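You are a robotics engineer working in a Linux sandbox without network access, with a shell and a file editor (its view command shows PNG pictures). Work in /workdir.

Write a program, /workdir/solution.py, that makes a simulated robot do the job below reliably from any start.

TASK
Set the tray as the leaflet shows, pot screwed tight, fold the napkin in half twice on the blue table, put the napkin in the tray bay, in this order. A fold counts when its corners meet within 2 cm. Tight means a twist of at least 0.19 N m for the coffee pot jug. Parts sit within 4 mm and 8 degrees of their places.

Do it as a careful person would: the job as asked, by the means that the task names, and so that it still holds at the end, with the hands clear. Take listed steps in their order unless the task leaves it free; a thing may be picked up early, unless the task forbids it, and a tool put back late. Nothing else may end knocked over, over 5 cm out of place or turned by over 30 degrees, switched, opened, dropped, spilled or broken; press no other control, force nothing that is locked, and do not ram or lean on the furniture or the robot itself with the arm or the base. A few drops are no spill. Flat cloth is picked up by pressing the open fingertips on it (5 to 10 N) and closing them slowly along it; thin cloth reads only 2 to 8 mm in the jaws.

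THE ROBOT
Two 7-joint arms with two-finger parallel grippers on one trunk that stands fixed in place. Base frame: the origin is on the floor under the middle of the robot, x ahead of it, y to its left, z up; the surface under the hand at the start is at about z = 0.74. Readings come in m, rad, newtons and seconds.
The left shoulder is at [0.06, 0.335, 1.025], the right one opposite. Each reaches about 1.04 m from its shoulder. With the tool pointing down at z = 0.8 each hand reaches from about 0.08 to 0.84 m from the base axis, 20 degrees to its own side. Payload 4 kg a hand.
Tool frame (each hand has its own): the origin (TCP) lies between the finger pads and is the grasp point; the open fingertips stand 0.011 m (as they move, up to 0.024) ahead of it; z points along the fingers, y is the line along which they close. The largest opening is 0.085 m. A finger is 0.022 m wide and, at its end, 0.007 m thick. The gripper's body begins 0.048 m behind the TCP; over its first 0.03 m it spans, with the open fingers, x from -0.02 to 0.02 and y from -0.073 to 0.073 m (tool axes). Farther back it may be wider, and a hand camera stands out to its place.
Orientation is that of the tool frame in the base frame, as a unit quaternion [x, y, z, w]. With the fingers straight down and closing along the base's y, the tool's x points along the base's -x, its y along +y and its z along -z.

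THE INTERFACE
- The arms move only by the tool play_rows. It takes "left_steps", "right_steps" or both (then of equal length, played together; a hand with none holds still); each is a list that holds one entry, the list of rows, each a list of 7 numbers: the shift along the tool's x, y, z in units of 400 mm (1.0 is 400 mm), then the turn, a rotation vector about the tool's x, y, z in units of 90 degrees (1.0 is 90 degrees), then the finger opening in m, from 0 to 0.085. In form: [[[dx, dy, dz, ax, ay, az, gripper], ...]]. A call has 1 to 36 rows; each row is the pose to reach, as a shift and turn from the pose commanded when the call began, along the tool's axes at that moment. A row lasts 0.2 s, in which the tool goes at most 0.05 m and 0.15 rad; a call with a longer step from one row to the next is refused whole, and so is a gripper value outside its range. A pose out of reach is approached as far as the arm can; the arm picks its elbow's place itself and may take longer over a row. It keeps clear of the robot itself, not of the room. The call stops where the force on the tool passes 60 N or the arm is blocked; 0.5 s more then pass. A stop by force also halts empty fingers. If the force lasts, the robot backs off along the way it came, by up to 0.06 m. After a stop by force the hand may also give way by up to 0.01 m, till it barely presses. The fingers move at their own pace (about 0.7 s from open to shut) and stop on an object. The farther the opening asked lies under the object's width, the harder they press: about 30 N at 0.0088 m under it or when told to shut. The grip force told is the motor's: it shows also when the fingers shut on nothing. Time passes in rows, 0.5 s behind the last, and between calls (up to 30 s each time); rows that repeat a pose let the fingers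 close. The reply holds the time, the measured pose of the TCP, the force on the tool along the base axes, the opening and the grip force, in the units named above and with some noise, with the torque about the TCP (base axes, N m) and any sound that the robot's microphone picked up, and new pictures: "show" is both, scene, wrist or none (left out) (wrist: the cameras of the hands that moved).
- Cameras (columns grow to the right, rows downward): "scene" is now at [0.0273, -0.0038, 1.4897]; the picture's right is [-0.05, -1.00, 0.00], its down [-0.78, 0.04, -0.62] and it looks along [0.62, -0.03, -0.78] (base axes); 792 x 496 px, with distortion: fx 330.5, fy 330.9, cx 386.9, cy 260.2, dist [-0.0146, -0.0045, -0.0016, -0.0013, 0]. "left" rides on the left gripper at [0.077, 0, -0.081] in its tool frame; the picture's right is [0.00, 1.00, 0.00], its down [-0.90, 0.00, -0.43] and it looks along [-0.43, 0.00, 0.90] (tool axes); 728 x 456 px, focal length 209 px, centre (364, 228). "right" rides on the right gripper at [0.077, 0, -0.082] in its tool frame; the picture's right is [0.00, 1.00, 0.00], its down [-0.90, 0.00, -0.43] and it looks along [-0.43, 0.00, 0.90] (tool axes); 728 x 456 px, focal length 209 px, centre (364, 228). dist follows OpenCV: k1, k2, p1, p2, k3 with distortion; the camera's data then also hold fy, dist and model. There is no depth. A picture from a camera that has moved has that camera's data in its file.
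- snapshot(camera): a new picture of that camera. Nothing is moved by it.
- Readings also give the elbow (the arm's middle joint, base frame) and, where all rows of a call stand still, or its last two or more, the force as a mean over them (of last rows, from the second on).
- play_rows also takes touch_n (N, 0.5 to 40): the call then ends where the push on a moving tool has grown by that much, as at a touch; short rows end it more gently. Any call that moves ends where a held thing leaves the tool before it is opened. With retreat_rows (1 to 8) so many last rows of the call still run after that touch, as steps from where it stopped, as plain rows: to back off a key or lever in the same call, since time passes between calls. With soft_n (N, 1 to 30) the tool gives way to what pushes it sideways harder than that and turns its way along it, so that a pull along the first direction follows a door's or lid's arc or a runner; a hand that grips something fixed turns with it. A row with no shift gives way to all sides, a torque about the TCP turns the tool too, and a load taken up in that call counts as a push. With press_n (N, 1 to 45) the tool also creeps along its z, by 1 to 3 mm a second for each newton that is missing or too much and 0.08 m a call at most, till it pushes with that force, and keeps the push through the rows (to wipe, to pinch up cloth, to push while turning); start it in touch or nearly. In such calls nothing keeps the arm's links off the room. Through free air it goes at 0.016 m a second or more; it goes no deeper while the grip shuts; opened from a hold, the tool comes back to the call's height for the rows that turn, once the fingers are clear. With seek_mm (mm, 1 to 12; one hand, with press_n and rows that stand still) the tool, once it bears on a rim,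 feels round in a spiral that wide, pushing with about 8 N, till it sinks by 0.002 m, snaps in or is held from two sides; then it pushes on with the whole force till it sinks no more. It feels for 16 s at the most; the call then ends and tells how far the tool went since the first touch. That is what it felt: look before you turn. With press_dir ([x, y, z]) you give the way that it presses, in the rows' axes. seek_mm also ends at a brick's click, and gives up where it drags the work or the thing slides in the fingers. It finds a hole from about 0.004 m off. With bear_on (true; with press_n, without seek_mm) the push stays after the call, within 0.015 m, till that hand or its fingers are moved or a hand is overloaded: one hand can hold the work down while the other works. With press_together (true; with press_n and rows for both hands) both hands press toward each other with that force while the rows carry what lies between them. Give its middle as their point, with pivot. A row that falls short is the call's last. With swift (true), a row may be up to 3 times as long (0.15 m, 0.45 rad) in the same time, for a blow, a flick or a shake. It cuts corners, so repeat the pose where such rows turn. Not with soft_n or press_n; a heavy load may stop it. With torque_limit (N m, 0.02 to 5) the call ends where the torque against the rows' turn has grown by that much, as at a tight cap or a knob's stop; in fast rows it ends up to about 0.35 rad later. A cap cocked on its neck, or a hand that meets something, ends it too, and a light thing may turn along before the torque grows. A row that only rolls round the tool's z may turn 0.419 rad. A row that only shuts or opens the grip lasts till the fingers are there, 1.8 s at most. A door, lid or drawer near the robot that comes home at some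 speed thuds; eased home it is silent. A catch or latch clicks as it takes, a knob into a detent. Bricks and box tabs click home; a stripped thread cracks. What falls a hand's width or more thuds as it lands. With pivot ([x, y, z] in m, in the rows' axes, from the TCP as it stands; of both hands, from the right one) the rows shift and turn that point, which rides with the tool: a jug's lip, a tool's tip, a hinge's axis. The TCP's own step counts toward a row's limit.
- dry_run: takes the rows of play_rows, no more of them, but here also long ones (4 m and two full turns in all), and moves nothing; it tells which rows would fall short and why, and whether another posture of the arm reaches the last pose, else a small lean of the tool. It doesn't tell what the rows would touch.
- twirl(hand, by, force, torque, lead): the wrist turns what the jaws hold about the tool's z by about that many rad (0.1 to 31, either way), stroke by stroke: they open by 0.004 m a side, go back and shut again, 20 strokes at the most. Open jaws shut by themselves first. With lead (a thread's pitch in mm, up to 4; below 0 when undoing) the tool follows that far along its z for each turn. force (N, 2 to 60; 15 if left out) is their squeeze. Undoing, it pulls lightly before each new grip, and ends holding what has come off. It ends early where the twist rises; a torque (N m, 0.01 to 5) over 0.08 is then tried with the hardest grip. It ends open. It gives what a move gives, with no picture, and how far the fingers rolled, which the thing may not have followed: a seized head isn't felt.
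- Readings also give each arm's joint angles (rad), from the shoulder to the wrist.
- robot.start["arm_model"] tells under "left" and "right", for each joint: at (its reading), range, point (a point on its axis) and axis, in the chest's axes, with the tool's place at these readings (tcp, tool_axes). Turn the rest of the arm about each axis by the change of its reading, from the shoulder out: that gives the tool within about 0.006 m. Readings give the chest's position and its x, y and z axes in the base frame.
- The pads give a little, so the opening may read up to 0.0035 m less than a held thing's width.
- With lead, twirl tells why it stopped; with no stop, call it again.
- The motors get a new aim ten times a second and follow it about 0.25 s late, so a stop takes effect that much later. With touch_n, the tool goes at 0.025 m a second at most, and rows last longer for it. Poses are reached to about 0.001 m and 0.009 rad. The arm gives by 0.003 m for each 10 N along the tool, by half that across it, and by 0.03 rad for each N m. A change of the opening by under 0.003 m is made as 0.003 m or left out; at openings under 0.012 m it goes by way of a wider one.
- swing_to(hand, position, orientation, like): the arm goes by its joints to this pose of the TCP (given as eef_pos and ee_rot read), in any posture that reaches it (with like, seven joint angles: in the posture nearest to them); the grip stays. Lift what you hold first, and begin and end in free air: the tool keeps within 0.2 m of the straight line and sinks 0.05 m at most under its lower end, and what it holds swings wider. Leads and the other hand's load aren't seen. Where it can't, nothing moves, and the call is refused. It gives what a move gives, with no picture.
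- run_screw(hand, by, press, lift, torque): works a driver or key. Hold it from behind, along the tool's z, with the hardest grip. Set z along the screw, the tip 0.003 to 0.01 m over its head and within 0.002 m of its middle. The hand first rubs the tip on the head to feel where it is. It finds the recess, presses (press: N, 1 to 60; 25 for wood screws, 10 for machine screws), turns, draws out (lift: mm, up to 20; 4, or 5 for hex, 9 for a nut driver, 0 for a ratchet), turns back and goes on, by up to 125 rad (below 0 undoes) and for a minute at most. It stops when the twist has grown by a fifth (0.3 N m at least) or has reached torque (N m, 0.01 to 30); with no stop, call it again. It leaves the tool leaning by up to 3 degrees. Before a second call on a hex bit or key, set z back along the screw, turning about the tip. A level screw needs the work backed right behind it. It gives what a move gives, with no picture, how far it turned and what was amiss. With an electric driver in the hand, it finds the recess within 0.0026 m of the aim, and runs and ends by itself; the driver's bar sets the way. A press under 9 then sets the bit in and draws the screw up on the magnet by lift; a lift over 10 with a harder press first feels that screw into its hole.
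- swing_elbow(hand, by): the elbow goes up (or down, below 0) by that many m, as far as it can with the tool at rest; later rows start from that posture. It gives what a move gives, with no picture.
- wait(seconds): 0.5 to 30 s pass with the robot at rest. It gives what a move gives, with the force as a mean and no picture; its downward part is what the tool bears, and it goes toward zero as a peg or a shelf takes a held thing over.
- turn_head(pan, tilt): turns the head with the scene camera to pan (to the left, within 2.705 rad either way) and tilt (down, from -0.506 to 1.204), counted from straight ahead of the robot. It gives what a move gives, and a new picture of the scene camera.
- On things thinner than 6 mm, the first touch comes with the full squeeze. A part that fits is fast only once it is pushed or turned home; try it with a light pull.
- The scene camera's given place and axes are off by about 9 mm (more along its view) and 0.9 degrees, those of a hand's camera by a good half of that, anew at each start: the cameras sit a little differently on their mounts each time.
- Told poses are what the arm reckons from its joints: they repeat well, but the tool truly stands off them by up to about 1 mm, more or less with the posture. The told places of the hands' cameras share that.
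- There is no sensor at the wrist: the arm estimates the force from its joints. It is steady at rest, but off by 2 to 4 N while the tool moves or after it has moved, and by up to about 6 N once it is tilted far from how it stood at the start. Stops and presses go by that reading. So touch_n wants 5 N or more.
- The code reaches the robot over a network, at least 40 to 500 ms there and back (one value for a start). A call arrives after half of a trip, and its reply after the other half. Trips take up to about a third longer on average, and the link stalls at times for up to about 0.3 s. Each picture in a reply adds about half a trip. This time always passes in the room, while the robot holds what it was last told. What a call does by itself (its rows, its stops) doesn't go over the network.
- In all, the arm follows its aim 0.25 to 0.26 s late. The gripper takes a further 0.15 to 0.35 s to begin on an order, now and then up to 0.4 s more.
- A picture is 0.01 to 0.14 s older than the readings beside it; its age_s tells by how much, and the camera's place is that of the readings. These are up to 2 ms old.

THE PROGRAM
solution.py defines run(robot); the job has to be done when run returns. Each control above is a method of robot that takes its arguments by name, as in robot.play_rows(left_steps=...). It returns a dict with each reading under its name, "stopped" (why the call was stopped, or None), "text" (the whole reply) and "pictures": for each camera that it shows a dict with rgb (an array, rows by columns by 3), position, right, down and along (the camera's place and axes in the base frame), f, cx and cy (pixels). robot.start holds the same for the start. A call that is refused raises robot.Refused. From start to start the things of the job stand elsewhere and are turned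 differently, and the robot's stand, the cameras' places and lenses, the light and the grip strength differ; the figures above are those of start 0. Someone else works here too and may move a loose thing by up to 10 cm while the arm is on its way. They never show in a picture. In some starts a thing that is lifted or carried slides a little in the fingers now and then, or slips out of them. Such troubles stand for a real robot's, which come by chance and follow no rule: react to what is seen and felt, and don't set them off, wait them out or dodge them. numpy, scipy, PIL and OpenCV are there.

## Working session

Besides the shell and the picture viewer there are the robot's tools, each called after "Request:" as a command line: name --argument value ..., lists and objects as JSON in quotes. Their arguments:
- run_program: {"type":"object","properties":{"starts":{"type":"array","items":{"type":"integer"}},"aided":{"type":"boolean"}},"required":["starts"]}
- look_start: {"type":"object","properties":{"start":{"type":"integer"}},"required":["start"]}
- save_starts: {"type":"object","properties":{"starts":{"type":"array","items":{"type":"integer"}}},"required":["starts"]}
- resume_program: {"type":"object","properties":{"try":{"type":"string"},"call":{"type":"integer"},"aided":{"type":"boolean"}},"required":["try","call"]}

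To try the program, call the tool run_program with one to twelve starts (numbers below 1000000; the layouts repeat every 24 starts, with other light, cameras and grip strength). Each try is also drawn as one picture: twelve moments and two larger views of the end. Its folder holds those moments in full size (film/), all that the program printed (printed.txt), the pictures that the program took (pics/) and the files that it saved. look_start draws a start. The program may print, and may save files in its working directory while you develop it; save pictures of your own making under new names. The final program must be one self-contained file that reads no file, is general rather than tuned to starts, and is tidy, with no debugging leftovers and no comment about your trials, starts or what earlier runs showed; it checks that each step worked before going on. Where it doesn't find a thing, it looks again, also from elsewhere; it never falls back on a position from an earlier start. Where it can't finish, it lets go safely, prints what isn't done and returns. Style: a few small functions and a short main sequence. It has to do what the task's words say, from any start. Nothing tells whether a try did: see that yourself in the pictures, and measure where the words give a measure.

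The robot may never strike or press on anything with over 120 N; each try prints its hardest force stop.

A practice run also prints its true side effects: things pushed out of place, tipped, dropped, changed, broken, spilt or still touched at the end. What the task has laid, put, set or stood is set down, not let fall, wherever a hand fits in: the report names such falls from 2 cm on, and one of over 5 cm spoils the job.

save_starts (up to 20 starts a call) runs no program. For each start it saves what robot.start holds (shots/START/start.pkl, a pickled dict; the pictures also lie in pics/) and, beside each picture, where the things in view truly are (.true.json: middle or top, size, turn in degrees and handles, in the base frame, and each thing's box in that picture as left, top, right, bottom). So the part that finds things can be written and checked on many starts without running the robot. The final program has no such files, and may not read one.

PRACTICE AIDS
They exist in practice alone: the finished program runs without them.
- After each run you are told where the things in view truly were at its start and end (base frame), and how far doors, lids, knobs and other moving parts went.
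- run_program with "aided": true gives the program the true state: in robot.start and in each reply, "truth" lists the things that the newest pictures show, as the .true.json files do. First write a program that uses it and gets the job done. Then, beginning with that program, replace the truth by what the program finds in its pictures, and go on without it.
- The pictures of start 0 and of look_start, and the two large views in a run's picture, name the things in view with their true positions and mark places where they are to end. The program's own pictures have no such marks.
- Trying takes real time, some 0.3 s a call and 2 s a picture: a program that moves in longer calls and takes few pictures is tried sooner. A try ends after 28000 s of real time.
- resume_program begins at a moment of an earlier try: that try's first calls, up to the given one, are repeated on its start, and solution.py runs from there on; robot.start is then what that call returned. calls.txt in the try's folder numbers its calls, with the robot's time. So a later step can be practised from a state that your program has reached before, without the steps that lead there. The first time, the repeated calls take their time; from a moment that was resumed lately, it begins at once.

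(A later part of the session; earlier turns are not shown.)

Request:
run_program --starts '[1203,1218,1210,1219,1205,1229,1227,1234,1243,1251,1253,1258]' --aided true

```text
start 1203: the program ran to its end; ended at 149 s after 59 calls; force stops 0; side effects: none; picture: runs/073_start1203/film.png
truly, at the start (base frame, m): coffee pot boiler middle [0.829, -0.126, 0.772], turned -115.0 degrees; coffee funnel middle [0.52, -0.388, 0.779], turned -96.0 degrees; filter gasket middle [0.512, -0.458, 0.762], turned -96.0 degrees; coffee pot lid middle [0.722, -0.093, 0.757], turned -93.0 degrees; demitasse middle [0.642, -0.683, 0.762], turned 11.0 degrees; demitasse middle [0.537, -0.553, 0.762], turned 161.0 degrees; blue sugar bowl middle [0.548, -0.074, 0.758], turned -85.0 degrees; sugar bowl lid middle [0.624, -0.128, 0.755], turned -107.0 degrees; coffee pot jug middle [0.529, -0.2, 0.775], turned 96.0 degrees; napkin middle [0.678, 0.186, 0.74], its own corners [[0.57, 0.38, 0.741], [0.487, 0.089, 0.741], [0.778, 0.0, 0.741], [0.86, 0.291, 0.742]], 100% lying open; blue table top [0.815, -0.15, 0.74], turned -90.0 degrees; tray bay top [0.72, -0.482, 0.745], turned -90.0 degrees; funnel rest middle [0.516, -0.423, 0.759], turned -96.0 degrees; coffee tray middle [0.72, -0.4, 0.75], turned -90.0 degrees
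truly, at the end (base frame, m): coffee pot boiler middle [0.829, -0.126, 0.772], turned -115.0 degrees; coffee funnel middle [0.52, -0.388, 0.779], turned -96.0 degrees; filter gasket middle [0.512, -0.458, 0.762], turned -96.0 degrees; coffee pot lid middle [0.722, -0.093, 0.757], turned -93.0 degrees; demitasse middle [0.642, -0.683, 0.762], turned 11.0 degrees; demitasse middle [0.537, -0.553, 0.762], turned 161.0 degrees; blue sugar bowl middle [0.548, -0.074, 0.758], turned -85.0 degrees; sugar bowl lid middle [0.624, -0.128, 0.755], turned -107.0 degrees; coffee pot jug middle [0.529, -0.2, 0.775], turned 96.0 degrees; napkin middle [0.716, -0.499, 0.75], its own corners [[0.64, -0.559, 0.748], [0.646, -0.567, 0.748], [0.652, -0.562, 0.747], [0.645, -0.562, 0.752]], 26% lying open; blue table top [0.815, -0.15, 0.74], turned -90.0 degrees; tray bay top [0.72, -0.482, 0.745], turned -90.0 degrees; coffee tray middle [0.72, -0.4, 0.75], turned -90.0 degrees; funnel rest middle [0.516, -0.423, 0.759], turned -96.0 degrees; coffee tray leaflet middle [0.999, -0.43, 0.873], turned -102.0 degrees

start 1218: the program ran to its end; ended at 152 s after 59 calls; force stops 0; side effects: cafe napkin is still touched; picture: runs/073_start1218/film.png
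truly, at the start (base frame, m): coffee pot boiler middle [0.805, -0.078, 0.772], turned -114.0 degrees; coffee funnel middle [0.531, -0.25, 0.779], turned -102.0 degrees; filter gasket middle [0.516, -0.319, 0.762], turned -102.0 degrees; coffee pot lid middle [0.7, -0.08, 0.757], turned -90.0 degrees; demitasse middle [0.554, -0.439, 0.762], turned 45.0 degrees; demitasse middle [0.651, -0.594, 0.762], turned 28.0 degrees; blue sugar bowl middle [0.525, -0.021, 0.758], turned -159.0 degrees; sugar bowl lid middle [0.624, -0.097, 0.755], turned -89.0 degrees; coffee pot jug middle [0.518, -0.13, 0.775], turned -11.0 degrees; napkin middle [0.686, 0.198, 0.74], its own corners [[0.523, 0.349, 0.741], [0.535, 0.047, 0.741], [0.839, 0.053, 0.741], [0.827, 0.355, 0.742]], 100% lying open; blue table top [0.815, -0.1, 0.74], turned -90.0 degrees; tray bay top [0.72, -0.432, 0.745], turned -90.0 degrees; funnel rest middle [0.524, -0.284, 0.759], turned -102.0 degrees; coffee tray middle [0.72, -0.35, 0.75], turned -90.0 degrees
truly, at the end (base frame, m): coffee pot boiler middle [0.805, -0.078, 0.772], turned -114.0 degrees; coffee funnel middle [0.531, -0.25, 0.779], turned -102.0 degrees; filter gasket middle [0.516, -0.319, 0.762], turned -102.0 degrees; coffee pot lid middle [0.7, -0.08, 0.757], turned -90.0 degrees; demitasse middle [0.554, -0.439, 0.762], turned 45.0 degrees; demitasse middle [0.651, -0.594, 0.762], turned 28.0 degrees; blue sugar bowl middle [0.525, -0.021, 0.758], turned -159.0 degrees; sugar bowl lid middle [0.624, -0.097, 0.755], turned -89.0 degrees; napkin middle [0.494, 0.06, 0.743], its own corners [[0.444, -0.021, 0.774], [0.442, 0.01, 0.739], [0.439, -0.005, 0.727], [0.442, -0.011, 0.77]], 26% lying open; blue table top [0.815, -0.1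, 0.74], turned -90.0 degrees; funnel rest middle [0.524, -0.284, 0.759], turned -102.0 degrees
regrip regrip regrip FAILED the napkin's corners could not be gripped

start 1210: the program ran to its end; ended at 152 s after 59 calls; force stops 0; side effects: none; picture: runs/073_start1210/film.png
truly, at the start (base frame, m): coffee pot boiler middle [0.891, -0.11, 0.772], turned -92.0 degrees; coffee funnel middle [0.482, -0.268, 0.779], turned -85.0 degrees; filter gasket middle [0.488, -0.338, 0.762], turned -85.0 degrees; coffee pot lid middle [0.698, -0.054, 0.757], turned -78.0 degrees; demitasse middle [0.488, -0.432, 0.762], turned -109.0 degrees; demitasse middle [0.472, -0.583, 0.762], turned 137.0 degrees; blue sugar bowl middle [0.481, -0.033, 0.758], turned -105.0 degrees; sugar bowl lid middle [0.615, -0.082, 0.755], turned -90.0 degrees; coffee pot jug middle [0.473, -0.139, 0.775], turned -22.0 degrees; napkin middle [0.696, 0.169, 0.74], its own corners [[0.542, 0.329, 0.741], [0.537, 0.027, 0.741], [0.84, 0.015, 0.741], [0.846, 0.317, 0.742]], 100% lying open; blue table top [0.765, -0.1, 0.74], turned -90.0 degrees; tray bay top [0.67, -0.432, 0.745], turned -90.0 degrees; funnel rest middle [0.485, -0.303, 0.759], turned -85.0 degrees; coffee tray middle [0.67, -0.35, 0.75], turned -90.0 degrees
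truly, at the end (base frame, m): coffee pot boiler middle [0.891, -0.11, 0.772], turned -92.0 degrees; coffee funnel middle [0.482, -0.268, 0.779], turned -85.0 degrees; filter gasket middle [0.488, -0.338, 0.762], turned -85.0 degrees; coffee pot lid middle [0.698, -0.054, 0.757], turned -78.0 degrees; demitasse middle [0.488, -0.432, 0.762], turned -109.0 degrees; demitasse middle [0.472, -0.583, 0.762], turned 137.0 degrees; blue sugar bowl middle [0.481, -0.033, 0.758], turned -105.0 degrees; sugar bowl lid middle [0.615, -0.082, 0.755], turned -90.0 degrees; coffee pot jug middle [0.473, -0.139, 0.775], turned -22.0 degrees; napkin middle [0.664, -0.441, 0.75], its own corners [[0.595, -0.522, 0.747], [0.591, -0.507, 0.748], [0.597, -0.505, 0.747], [0.59, -0.501, 0.751]], 26% lying open; blue table top [0.765, -0.1, 0.74], turned -90.0 degrees; tray bay top [0.67, -0.432, 0.745], turned -90.0 degrees; coffee tray middle [0.67, -0.35, 0.75], turned -90.0 degrees; funnel rest middle [0.485, -0.303, 0.759], turned -85.0 degrees; coffee tray leaflet middle [0.912, -0.403, 0.873], turned -88.0 degrees

start 1219: the program ran to its end; ended at 149 s after 59 calls; force stops 0; side effects: none; picture: runs/073_start1219/film.png
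truly, at the start (base frame, m): coffee pot boiler middle [0.836, -0.073, 0.772], turned -102.0 degrees; coffee funnel middle [0.496, -0.315, 0.779], turned -97.0 degrees; filter gasket middle [0.487, -0.384, 0.762], turned -97.0 degrees; coffee pot lid middle [0.714, -0.078, 0.757], turned -68.0 degrees; demitasse middle [0.477, -0.476, 0.762], turned 150.0 degrees; demitasse middle [0.616, -0.626, 0.762], turned 51.0 degrees; blue sugar bowl middle [0.471, -0.034, 0.758], turned -80.0 degrees; sugar bowl lid middle [0.579, -0.07, 0.755], turned -172.0 degrees; coffee pot jug middle [0.487, -0.141, 0.775], turned 89.0 degrees; napkin middle [0.606, 0.219, 0.74], its own corners [[0.447, 0.374, 0.741], [0.452, 0.071, 0.741], [0.755, 0.07, 0.741], [0.751, 0.372, 0.742]], 100% lying open; blue table top [0.765, -0.1, 0.74], turned -90.0 degrees; tray bay top [0.67, -0.432, 0.745], turned -90.0 degrees; funnel rest middle [0.491, -0.35, 0.759], turned -97.0 degrees; coffee tray middle [0.67, -0.35, 0.75], turned -90.0 degrees
truly, at the end (base frame, m): coffee pot boiler middle [0.836, -0.073, 0.772], turned -102.0 degrees; coffee funnel middle [0.496, -0.315, 0.779], turned -97.0 degrees; filter gasket middle [0.487, -0.384, 0.762], turned -97.0 degrees; coffee pot lid middle [0.714, -0.078, 0.757], turned -68.0 degrees; demitasse middle [0.477, -0.476, 0.762], turned 150.0 degrees; demitasse middle [0.616, -0.626, 0.762], turned 51.0 degrees; blue sugar bowl middle [0.471, -0.034, 0.758], turned -80.0 degrees; sugar bowl lid middle [0.579, -0.07, 0.755], turned -172.0 degrees; coffee pot jug middle [0.487, -0.141, 0.775], turned 89.0 degrees; napkin middle [0.66, -0.437, 0.749], its own corners [[0.589, -0.516, 0.747], [0.591, -0.515, 0.747], [0.603, -0.51, 0.747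], [0.59, -0.5, 0.75]], 26% lying open; blue table top [0.765, -0.1, 0.74], turned -90.0 degrees; tray bay top [0.67, -0.432, 0.745], turned -90.0 degrees; coffee tray middle [0.67, -0.35, 0.75], turned -90.0 degrees; funnel rest middle [0.491, -0.35, 0.759], turned -97.0 degrees

start 1205: the program ran to its end; ended at 144 s after 59 calls; force stops 0; side effects: none; picture: runs/073_start1205/film.png
truly, at the start (base frame, m): coffee pot boiler middle [0.7, -0.075, 0.772], turned -90.0 degrees; coffee funnel middle [0.425, -0.244, 0.779], turned -86.0 degrees; filter gasket middle [0.43, -0.314, 0.762], turned -86.0 degrees; coffee pot lid middle [0.603, -0.097, 0.757], turned -91.0 degrees; demitasse middle [0.455, -0.478, 0.762], turned -108.0 degrees; demitasse middle [0.472, -0.63, 0.762], turned 56.0 degrees; blue sugar bowl middle [0.847, -0.047, 0.758], turned 162.0 degrees; sugar bowl lid middle [0.548, -0.012, 0.755], turned -84.0 degrees; coffee pot jug middle [0.41, -0.106, 0.775], turned 100.0 degrees; napkin middle [0.571, 0.205, 0.74], its own corners [[0.374, 0.306, 0.741], [0.467, 0.019, 0.741], [0.758, 0.107, 0.741], [0.664, 0.394, 0.742]], 100% lying open; blue table top [0.715, -0.1, 0.74], turned -90.0 degrees; tray bay top [0.62, -0.432, 0.745], turned -90.0 degrees; coffee tray middle [0.62, -0.35, 0.75], turned -90.0 degrees; funnel rest middle [0.427, -0.279, 0.759], turned -86.0 degrees; coffee tray leaflet middle [0.889, -0.34, 0.873], turned -96.0 degrees
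truly, at the end (base frame, m): coffee pot boiler middle [0.7, -0.075, 0.772], turned -90.0 degrees; coffee funnel middle [0.425, -0.244, 0.779], turned -86.0 degrees; filter gasket middle [0.43, -0.314, 0.762], turned -86.0 degrees; coffee pot lid middle [0.603, -0.097, 0.757], turned -91.0 degrees; demitasse middle [0.455, -0.478, 0.762], turned -108.0 degrees; demitasse middle [0.472, -0.63, 0.762], turned 56.0 degrees; blue sugar bowl middle [0.847, -0.047, 0.758], turned 162.0 degrees; sugar bowl lid middle [0.548, -0.012, 0.755], turned -84.0 degrees; coffee pot jug middle [0.41, -0.106, 0.775], turned 100.0 degrees; napkin middle [0.616, -0.436, 0.754], its own corners [[0.554, -0.523, 0.747], [0.543, -0.501, 0.748], [0.549, -0.505, 0.747], [0.548, -0.498, 0.753]], 26% lying open; blue table top [0.715, -0.1, 0.74], turned -90.0 degrees; tray bay top [0.62, -0.432, 0.745], turned -90.0 degrees; coffee tray middle [0.62, -0.35, 0.75], turned -90.0 degrees; funnel rest middle [0.427, -0.279, 0.759], turned -86.0 degrees; coffee tray leaflet middle [0.889, -0.34, 0.873], turned -96.0 degrees

start 1229: the program ran to its end; ended at 150 s after 59 calls; force stops 0; side effects: none; picture: runs/073_start1229/film.png
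truly, at the start (base frame, m): coffee pot boiler middle [0.7, -0.075, 0.772], turned -90.0 degrees; coffee funnel middle [0.425, -0.244, 0.779], turned -86.0 degrees; filter gasket middle [0.43, -0.314, 0.762], turned -86.0 degrees; coffee pot lid middle [0.603, -0.097, 0.757], turned -91.0 degrees; demitasse middle [0.455, -0.478, 0.762], turned -108.0 degrees; demitasse middle [0.472, -0.629, 0.762], turned 56.0 degrees; blue sugar bowl middle [0.847, -0.047, 0.758], turned 162.0 degrees; sugar bowl lid middle [0.548, -0.012, 0.755], turned -84.0 degrees; coffee pot jug middle [0.41, -0.106, 0.775], turned 100.0 degrees; napkin middle [0.571, 0.205, 0.74], its own corners [[0.374, 0.306, 0.741], [0.467, 0.019, 0.741], [0.758, 0.108, 0.741], [0.664, 0.395, 0.742]], 100% lying open; blue table top [0.715, -0.1, 0.74], turned -90.0 degrees; tray bay top [0.62, -0.432, 0.745], turned -90.0 degrees; coffee tray middle [0.62, -0.35, 0.75], turned -90.0 degrees; funnel rest middle [0.427, -0.279, 0.759], turned -86.0 degrees; coffee tray leaflet middle [0.889, -0.34, 0.873], turned -96.0 degrees
truly, at the end (base frame, m): coffee pot boiler middle [0.7, -0.075, 0.772], turned -90.0 degrees; coffee funnel middle [0.425, -0.244, 0.779], turned -86.0 degrees; filter gasket middle [0.43, -0.314, 0.762], turned -86.0 degrees; coffee pot lid middle [0.603, -0.097, 0.757], turned -91.0 degrees; demitasse middle [0.455, -0.478, 0.762], turned -108.0 degrees; demitasse middle [0.472, -0.629, 0.762], turned 56.0 degrees; blue sugar bowl middle [0.847, -0.047, 0.758], turned 162.0 degrees; sugar bowl lid middle [0.548, -0.012, 0.755], turned -84.0 degrees; coffee pot jug middle [0.41, -0.106, 0.775], turned 100.0 degrees; napkin middle [0.615, -0.438, 0.752], its own corners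 [[0.551, -0.524, 0.748], [0.546, -0.509, 0.748], [0.55, -0.507, 0.747], [0.551, -0.507, 0.752]], 26% lying open; blue table top [0.715, -0.1, 0.74], turned -90.0 degrees; tray bay top [0.62, -0.432, 0.745], turned -90.0 degrees; coffee tray middle [0.62, -0.35, 0.75], turned -90.0 degrees; funnel rest middle [0.427, -0.279, 0.759], turned -86.0 degrees; coffee tray leaflet middle [0.889, -0.34, 0.873], turned -96.0 degrees

start 1227: the program ran to its end; ended at 143 s after 59 calls; force stops 0; side effects: none; picture: runs/073_start1227/film.png
truly, at the start (base frame, m): coffee pot boiler middle [0.829, -0.126, 0.772], turned -115.0 degrees; coffee funnel middle [0.52, -0.388, 0.779], turned -96.0 degrees; filter gasket middle [0.512, -0.458, 0.762], turned -96.0 degrees; coffee pot lid middle [0.722, -0.093, 0.757], turned -93.0 degrees; demitasse middle [0.642, -0.683, 0.762], turned 11.0 degrees; demitasse middle [0.537, -0.553, 0.762], turned 161.0 degrees; blue sugar bowl middle [0.548, -0.074, 0.758], turned -85.0 degrees; sugar bowl lid middle [0.624, -0.128, 0.755], turned -107.0 degrees; coffee pot jug middle [0.529, -0.2, 0.775], turned 96.0 degrees; napkin middle [0.678, 0.186, 0.74], its own corners [[0.57, 0.38, 0.741], [0.487, 0.089, 0.741], [0.778, 0.0, 0.741], [0.86, 0.291, 0.742]], 100% lying open; blue table top [0.815, -0.15, 0.74], turned -90.0 degrees; tray bay top [0.72, -0.482, 0.745], turned -90.0 degrees; funnel rest middle [0.516, -0.423, 0.759], turned -96.0 degrees; coffee tray middle [0.72, -0.4, 0.75], turned -90.0 degrees
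truly, at the end (base frame, m): coffee pot boiler middle [0.829, -0.126, 0.772], turned -115.0 degrees; coffee funnel middle [0.52, -0.388, 0.779], turned -96.0 degrees; filter gasket middle [0.512, -0.458, 0.762], turned -96.0 degrees; coffee pot lid middle [0.722, -0.093, 0.757], turned -93.0 degrees; demitasse middle [0.642, -0.683, 0.762], turned 11.0 degrees; demitasse middle [0.537, -0.553, 0.762], turned 161.0 degrees; blue sugar bowl middle [0.548, -0.074, 0.758], turned -85.0 degrees; sugar bowl lid middle [0.624, -0.128, 0.755], turned -107.0 degrees; coffee pot jug middle [0.529, -0.2, 0.775], turned 96.0 degrees; napkin middle [0.717, -0.49, 0.753], its own corners [[0.656, -0.574, 0.747], [0.644, -0.556, 0.748], [0.652, -0.555, 0.747], [0.645, -0.554, 0.75]], 24% lying open; blue table top [0.815, -0.15, 0.74], turned -90.0 degrees; tray bay top [0.72, -0.482, 0.745], turned -90.0 degrees; coffee tray middle [0.72, -0.4, 0.75], turned -90.0 degrees; funnel rest middle [0.516, -0.423, 0.759], turned -96.0 degrees; coffee tray leaflet middle [0.999, -0.43, 0.873], turned -102.0 degrees

start 1234: the program ran to its end; ended at 140 s after 59 calls; force stops 0; side effects: none; picture: runs/073_start1234/film.png
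truly, at the start (base frame, m): coffee pot boiler middle [0.891, -0.11, 0.772], turned -92.0 degrees; coffee funnel middle [0.482, -0.268, 0.779], turned -85.0 degrees; filter gasket middle [0.488, -0.338, 0.762], turned -85.0 degrees; coffee pot lid middle [0.698, -0.054, 0.757], turned -78.0 degrees; demitasse middle [0.488, -0.432, 0.762], turned -109.0 degrees; demitasse middle [0.472, -0.583, 0.762], turned 137.0 degrees; blue sugar bowl middle [0.481, -0.033, 0.758], turned -105.0 degrees; sugar bowl lid middle [0.615, -0.082, 0.755], turned -90.0 degrees; coffee pot jug middle [0.473, -0.139, 0.775], turned -22.0 degrees; napkin middle [0.696, 0.169, 0.74], its own corners [[0.542, 0.329, 0.741], [0.537, 0.027, 0.741], [0.84, 0.015, 0.741], [0.846, 0.317, 0.742]], 100% lying open; blue table top [0.765, -0.1, 0.74], turned -90.0 degrees; tray bay top [0.67, -0.432, 0.745], turned -90.0 degrees; coffee tray middle [0.67, -0.35, 0.75], turned -90.0 degrees; funnel rest middle [0.485, -0.303, 0.759], turned -85.0 degrees; coffee tray leaflet middle [0.912, -0.403, 0.873], turned -88.0 degrees
truly, at the end (base frame, m): coffee pot boiler middle [0.891, -0.11, 0.772], turned -92.0 degrees; coffee funnel middle [0.482, -0.268, 0.779], turned -85.0 degrees; filter gasket middle [0.488, -0.338, 0.762], turned -85.0 degrees; coffee pot lid middle [0.698, -0.054, 0.757], turned -78.0 degrees; demitasse middle [0.488, -0.432, 0.762], turned -109.0 degrees; demitasse middle [0.472, -0.583, 0.762], turned 137.0 degrees; blue sugar bowl middle [0.481, -0.033, 0.758], turned -105.0 degrees; sugar bowl lid middle [0.615, -0.082, 0.755], turned -90.0 degrees; coffee pot jug middle [0.473, -0.139, 0.775], turned -22.0 degrees; napkin middle [0.668, -0.448, 0.751], its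 own corners [[0.599, -0.515, 0.751], [0.595, -0.514, 0.749], [0.606, -0.514, 0.747], [0.602, -0.516, 0.756]], 25% lying open; blue table top [0.765, -0.1, 0.74], turned -90.0 degrees; tray bay top [0.67, -0.432, 0.745], turned -90.0 degrees; coffee tray middle [0.67, -0.35, 0.75], turned -90.0 degrees; funnel rest middle [0.485, -0.303, 0.759], turned -85.0 degrees; coffee tray leaflet middle [0.912, -0.403, 0.873], turned -88.0 degrees

start 1243: the program ran to its end; ended at 152 s after 59 calls; force stops 0; side effects: none; picture: runs/073_start1243/film.png
truly, at the start (base frame, m): coffee pot boiler middle [0.836, -0.073, 0.772], turned -102.0 degrees; coffee funnel middle [0.496, -0.315, 0.779], turned -97.0 degrees; filter gasket middle [0.487, -0.384, 0.762], turned -97.0 degrees; coffee pot lid middle [0.714, -0.078, 0.757], turned -68.0 degrees; demitasse middle [0.477, -0.476, 0.762], turned 150.0 degrees; demitasse middle [0.616, -0.626, 0.762], turned 51.0 degrees; blue sugar bowl middle [0.471, -0.034, 0.758], turned -80.0 degrees; sugar bowl lid middle [0.579, -0.07, 0.755], turned -172.0 degrees; coffee pot jug middle [0.487, -0.141, 0.775], turned 89.0 degrees; napkin middle [0.606, 0.219, 0.74], its own corners [[0.447, 0.374, 0.741], [0.452, 0.071, 0.741], [0.755, 0.07, 0.741], [0.751, 0.372, 0.742]], 100% lying open; blue table top [0.765, -0.1, 0.74], turned -90.0 degrees; tray bay top [0.67, -0.432, 0.745], turned -90.0 degrees; funnel rest middle [0.491, -0.35, 0.759], turned -97.0 degrees; coffee tray middle [0.67, -0.35, 0.75], turned -90.0 degrees
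truly, at the end (base frame, m): coffee pot boiler middle [0.836, -0.073, 0.772], turned -102.0 degrees; coffee funnel middle [0.496, -0.315, 0.779], turned -97.0 degrees; filter gasket middle [0.487, -0.384, 0.762], turned -97.0 degrees; coffee pot lid middle [0.714, -0.078, 0.757], turned -68.0 degrees; demitasse middle [0.477, -0.476, 0.762], turned 150.0 degrees; demitasse middle [0.616, -0.626, 0.762], turned 51.0 degrees; blue sugar bowl middle [0.471, -0.034, 0.758], turned -80.0 degrees; sugar bowl lid middle [0.579, -0.07, 0.755], turned -172.0 degrees; coffee pot jug middle [0.487, -0.141, 0.775], turned 89.0 degrees; napkin middle [0.662, -0.432, 0.75], its own corners [[0.593, -0.518, 0.747], [0.596, -0.508, 0.747], [0.605, -0.502, 0.747], [0.595, -0.501, 0.751]], 27% lying open; blue table top [0.765, -0.1, 0.74], turned -90.0 degrees; tray bay top [0.67, -0.432, 0.745], turned -90.0 degrees; coffee tray middle [0.67, -0.35, 0.75], turned -90.0 degrees; funnel rest middle [0.491, -0.35, 0.759], turned -97.0 degrees

start 1251: the program ran to its end; ended at 155 s after 59 calls; force stops 0; side effects: none; picture: runs/073_start1251/film.png
truly, at the start (base frame, m): coffee pot boiler middle [0.829, -0.126, 0.772], turned -115.0 degrees; coffee funnel middle [0.52, -0.388, 0.779], turned -96.0 degrees; filter gasket middle [0.512, -0.458, 0.762], turned -96.0 degrees; coffee pot lid middle [0.722, -0.093, 0.757], turned -93.0 degrees; demitasse middle [0.642, -0.683, 0.762], turned 11.0 degrees; demitasse middle [0.537, -0.553, 0.762], turned 161.0 degrees; blue sugar bowl middle [0.548, -0.074, 0.758], turned -85.0 degrees; sugar bowl lid middle [0.624, -0.128, 0.755], turned -107.0 degrees; coffee pot jug middle [0.529, -0.2, 0.775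], turned 96.0 degrees; napkin middle [0.678, 0.186, 0.74], its own corners [[0.57, 0.38, 0.741], [0.487, 0.089, 0.741], [0.778, 0.0, 0.741], [0.86, 0.291, 0.742]], 100% lying open; blue table top [0.815, -0.15, 0.74], turned -90.0 degrees; tray bay top [0.72, -0.482, 0.745], turned -90.0 degrees; funnel rest middle [0.516, -0.423, 0.759], turned -96.0 degrees; coffee tray middle [0.72, -0.4, 0.75], turned -90.0 degrees
truly, at the end (base frame, m): coffee pot boiler middle [0.829, -0.126, 0.772], turned -115.0 degrees; coffee funnel middle [0.52, -0.388, 0.779], turned -96.0 degrees; filter gasket middle [0.512, -0.458, 0.762], turned -96.0 degrees; coffee pot lid middle [0.722, -0.093, 0.757], turned -93.0 degrees; demitasse middle [0.642, -0.683, 0.762], turned 11.0 degrees; demitasse middle [0.537, -0.553, 0.762], turned 161.0 degrees; blue sugar bowl middle [0.548, -0.074, 0.758], turned -85.0 degrees; sugar bowl lid middle [0.624, -0.128, 0.755], turned -107.0 degrees; coffee pot jug middle [0.529, -0.2, 0.775], turned 96.0 degrees; napkin middle [0.722, -0.499, 0.75], its own corners [[0.65, -0.565, 0.748], [0.645, -0.563, 0.748], [0.655, -0.564, 0.747], [0.656, -0.562, 0.753]], 25% lying open; blue table top [0.815, -0.15, 0.74], turned -90.0 degrees; tray bay top [0.72, -0.482, 0.745], turned -90.0 degrees; coffee tray middle [0.72, -0.4, 0.75], turned -90.0 degrees; funnel rest middle [0.516, -0.423, 0.759], turned -96.0 degrees; coffee tray leaflet middle [0.999, -0.43, 0.873], turned -102.0 degrees

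start 1253: the program ran to its end; ended at 153 s after 59 calls; force stops 0; side effects: none; picture: runs/073_start1253/film.png
truly, at the start (base frame, m): coffee pot boiler middle [0.7, -0.075, 0.772], turned -90.0 degrees; coffee funnel middle [0.425, -0.244, 0.779], turned -86.0 degrees; filter gasket middle [0.43, -0.314, 0.762], turned -86.0 degrees; coffee pot lid middle [0.603, -0.097, 0.757], turned -91.0 degrees; demitasse middle [0.455, -0.478, 0.762], turned -108.0 degrees; demitasse middle [0.472, -0.63, 0.762], turned 56.0 degrees; blue sugar bowl middle [0.847, -0.047, 0.758], turned 162.0 degrees; sugar bowl lid middle [0.548, -0.012, 0.755], turned -84.0 degrees; coffee pot jug middle [0.41, -0.106, 0.775], turned 100.0 degrees; napkin middle [0.571, 0.205, 0.74], its own corners [[0.374, 0.306, 0.741], [0.467, 0.019, 0.741], [0.758, 0.107, 0.741], [0.664, 0.394, 0.742]], 100% lying open; blue table top [0.715, -0.1, 0.74], turned -90.0 degrees; tray bay top [0.62, -0.432, 0.745], turned -90.0 degrees; coffee tray middle [0.62, -0.35, 0.75], turned -90.0 degrees; funnel rest middle [0.427, -0.279, 0.759], turned -86.0 degrees; coffee tray leaflet middle [0.889, -0.34, 0.873], turned -96.0 degrees
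truly, at the end (base frame, m): coffee pot boiler middle [0.7, -0.075, 0.772], turned -90.0 degrees; coffee funnel middle [0.425, -0.244, 0.779], turned -86.0 degrees; filter gasket middle [0.43, -0.314, 0.762], turned -86.0 degrees; coffee pot lid middle [0.603, -0.097, 0.757], turned -91.0 degrees; demitasse middle [0.455, -0.478, 0.762], turned -108.0 degrees; demitasse middle [0.472, -0.63, 0.762], turned 56.0 degrees; blue sugar bowl middle [0.847, -0.047, 0.758], turned 162.0 degrees; sugar bowl lid middle [0.548, -0.012, 0.755], turned -84.0 degrees; coffee pot jug middle [0.41, -0.106, 0.775], turned 100.0 degrees; napkin middle [0.621, -0.446, 0.753], its own corners [[0.541, -0.515, 0.748], [0.544, -0.512, 0.747], [0.551, -0.512, 0.747], [0.551, -0.507, 0.754]], 25% lying open; blue table top [0.715, -0.1, 0.74], turned -90.0 degrees; tray bay top [0.62, -0.432, 0.745], turned -90.0 degrees; coffee tray middle [0.62, -0.35, 0.75], turned -90.0 degrees; funnel rest middle [0.427, -0.279, 0.759], turned -86.0 degrees; coffee tray leaflet middle [0.889, -0.34, 0.873], turned -96.0 degrees

start 1258: the program ran to its end; ended at 140 s after 59 calls; force stops 0; side effects: none; picture: runs/073_start1258/film.png
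truly, at the start (base frame, m): coffee pot boiler middle [0.891, -0.11, 0.772], turned -92.0 degrees; coffee funnel middle [0.482, -0.268, 0.779], turned -85.0 degrees; filter gasket middle [0.488, -0.338, 0.762], turned -85.0 degrees; coffee pot lid middle [0.698, -0.054, 0.757], turned -78.0 degrees; demitasse middle [0.488, -0.432, 0.762], turned -109.0 degrees; demitasse middle [0.472, -0.583, 0.762], turned 137.0 degrees; blue sugar bowl middle [0.481, -0.033, 0.758], turned -105.0 degrees; sugar bowl lid middle [0.615, -0.082, 0.755], turned -90.0 degrees; coffee pot jug middle [0.473, -0.139, 0.775], turned -22.0 degrees; napkin middle [0.696, 0.169, 0.74], its own corners [[0.542, 0.329, 0.741], [0.537, 0.027, 0.741], [0.84, 0.015, 0.741], [0.846, 0.317, 0.742]], 100% lying open; blue table top [0.765, -0.1, 0.74], turned -90.0 degrees; tray bay top [0.67, -0.432, 0.745], turned -90.0 degrees; funnel rest middle [0.485, -0.303, 0.759], turned -85.0 degrees; coffee tray middle [0.67, -0.35, 0.75], turned -90.0 degrees; coffee tray leaflet middle [0.912, -0.403, 0.873], turned -88.0 degrees
truly, at the end (base frame, m): coffee pot boiler middle [0.891, -0.11, 0.772], turned -92.0 degrees; coffee funnel middle [0.482, -0.268, 0.779], turned -85.0 degrees; filter gasket middle [0.488, -0.338, 0.762], turned -85.0 degrees; coffee pot lid middle [0.698, -0.054, 0.757], turned -78.0 degrees; demitasse middle [0.488, -0.432, 0.762], turned -109.0 degrees; demitasse middle [0.472, -0.583, 0.762], turned 137.0 degrees; blue sugar bowl middle [0.481, -0.033, 0.758], turned -105.0 degrees; sugar bowl lid middle [0.615, -0.082, 0.755], turned -90.0 degrees; coffee pot jug middle [0.473, -0.139, 0.775], turned -22.0 degrees; napkin middle [0.67, -0.448, 0.75], its own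 corners [[0.602, -0.514, 0.749], [0.597, -0.514, 0.748], [0.602, -0.511, 0.747], [0.604, -0.519, 0.752]], 25% lying open; blue table top [0.765, -0.1, 0.74], turned -90.0 degrees; tray bay top [0.67, -0.432, 0.745], turned -90.0 degrees; coffee tray middle [0.67, -0.35, 0.75], turned -90.0 degrees; funnel rest middle [0.485, -0.303, 0.759], turned -85.0 degrees; coffee tray leaflet middle [0.912, -0.403, 0.873], turned -88.0 degrees
```

```bash
cd /workdir; python dev/t5.py 073 pat1 pat2
```

```text
L=[-0.006, 0.005, 0.016]
  073 1203 len 142 slide[ -2   0] |pat1 S 13 [ -5   6   7][  2   2  10] |pat2 S 12 [ -9   6   0][ -4   2   4]
  073 1210 len 142 slide[  0  -4] |pat1 S 19 [  6 -14   3][ -2   4   6] |pat2 S 22 [  1 -16   0][ -4   5   4]
  073 1219 len 155 slide[  1 -19] |pat1 S 13 [ -4   1   2][  0   9   8] |pat2 S 17 [ -8  -4   0][ -7  12   3]
  073 1227 len 136 slide[ -4  -2] |pat1 S 20 [  9 -14   4][  7  -4   9] |pat2 S 23 [  8 -18   0][ -3   2   2]
  073 1243 len 143 slide[  1 -12] |pat1 S 15 [ -5  -8   0][  0   4   7] |pat2 S 20 [ -8 -13   0][ -6   4   4]
  073 1251 len 142 slide[ -4   4] |pat1 S 17 [  4   0   6][ 10   4  12] |pat2 S 12 [  0  -2   0][  6   2   6]
  073 1253 len 144 slide[ -2   1] |pat1 S 15 [ -4   0  -2][  4   2  10] |pat2 S 14 [ -6  -3   1][  4   5   7]
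     pat1 mean [ 15.9   0.   -3.9   2.9   3.    3.    9.1 -19.1] sd [2.4 5.4 7.3 2.9 3.8 3.5 2.  1.3]
     pat2 mean [ 1.720e+01 -3.100e+00 -7.100e+00  1.000e-01 -2.000e+00  4.600e+00
  4.300e+00  1.935e+02] sd [4.2 5.8 8.1 0.5 4.5 3.5 1.4 2. ]
L=[0.001, 0.005, 0.016]
  073 1205 len 146 slide[ -1  -2] |pat1 S 27 [ 13 -20   3][  5   2   9] |pat2 S 26 [  8 -20   0][  2   5   6]
  073 1218 len 132 slide[ -3   0] |pat1 S 27 [  2 -25  -2][  8 -17   4]
  073 1229 len 143 slide[ -1  -3] |pat1 S 14 [  4 -11   4][  6  -1   8] |pat2 S 17 [  3 -16   0][  3   1   4]
  073 1234 len 140 slide[ -3  -1] |pat1 S 18 [  3   2   8][  7  -2  14] |pat2 S 11 [ -2  -1   3][  2  -2   8]
  073 1258 len 132 slide[ -2   2] |pat1 S 12 [  4   1   4][  6  -6   6] |pat2 S 10 [  2  -2   2][  4  -6   4]
     pat1 mean [ 19.7   5.3 -10.7   3.3   6.5  -4.7   8.3 -19. ] sd [ 6.5  4.  10.7  3.3  0.8  6.7  3.7  1.9]
     pat2 mean [ 16.2   3.   -9.6   1.1   2.8  -0.6   5.6 194. ] sd [6.6 3.4 8.5 1.3 1.1 4.2 1.4 1.7]
```

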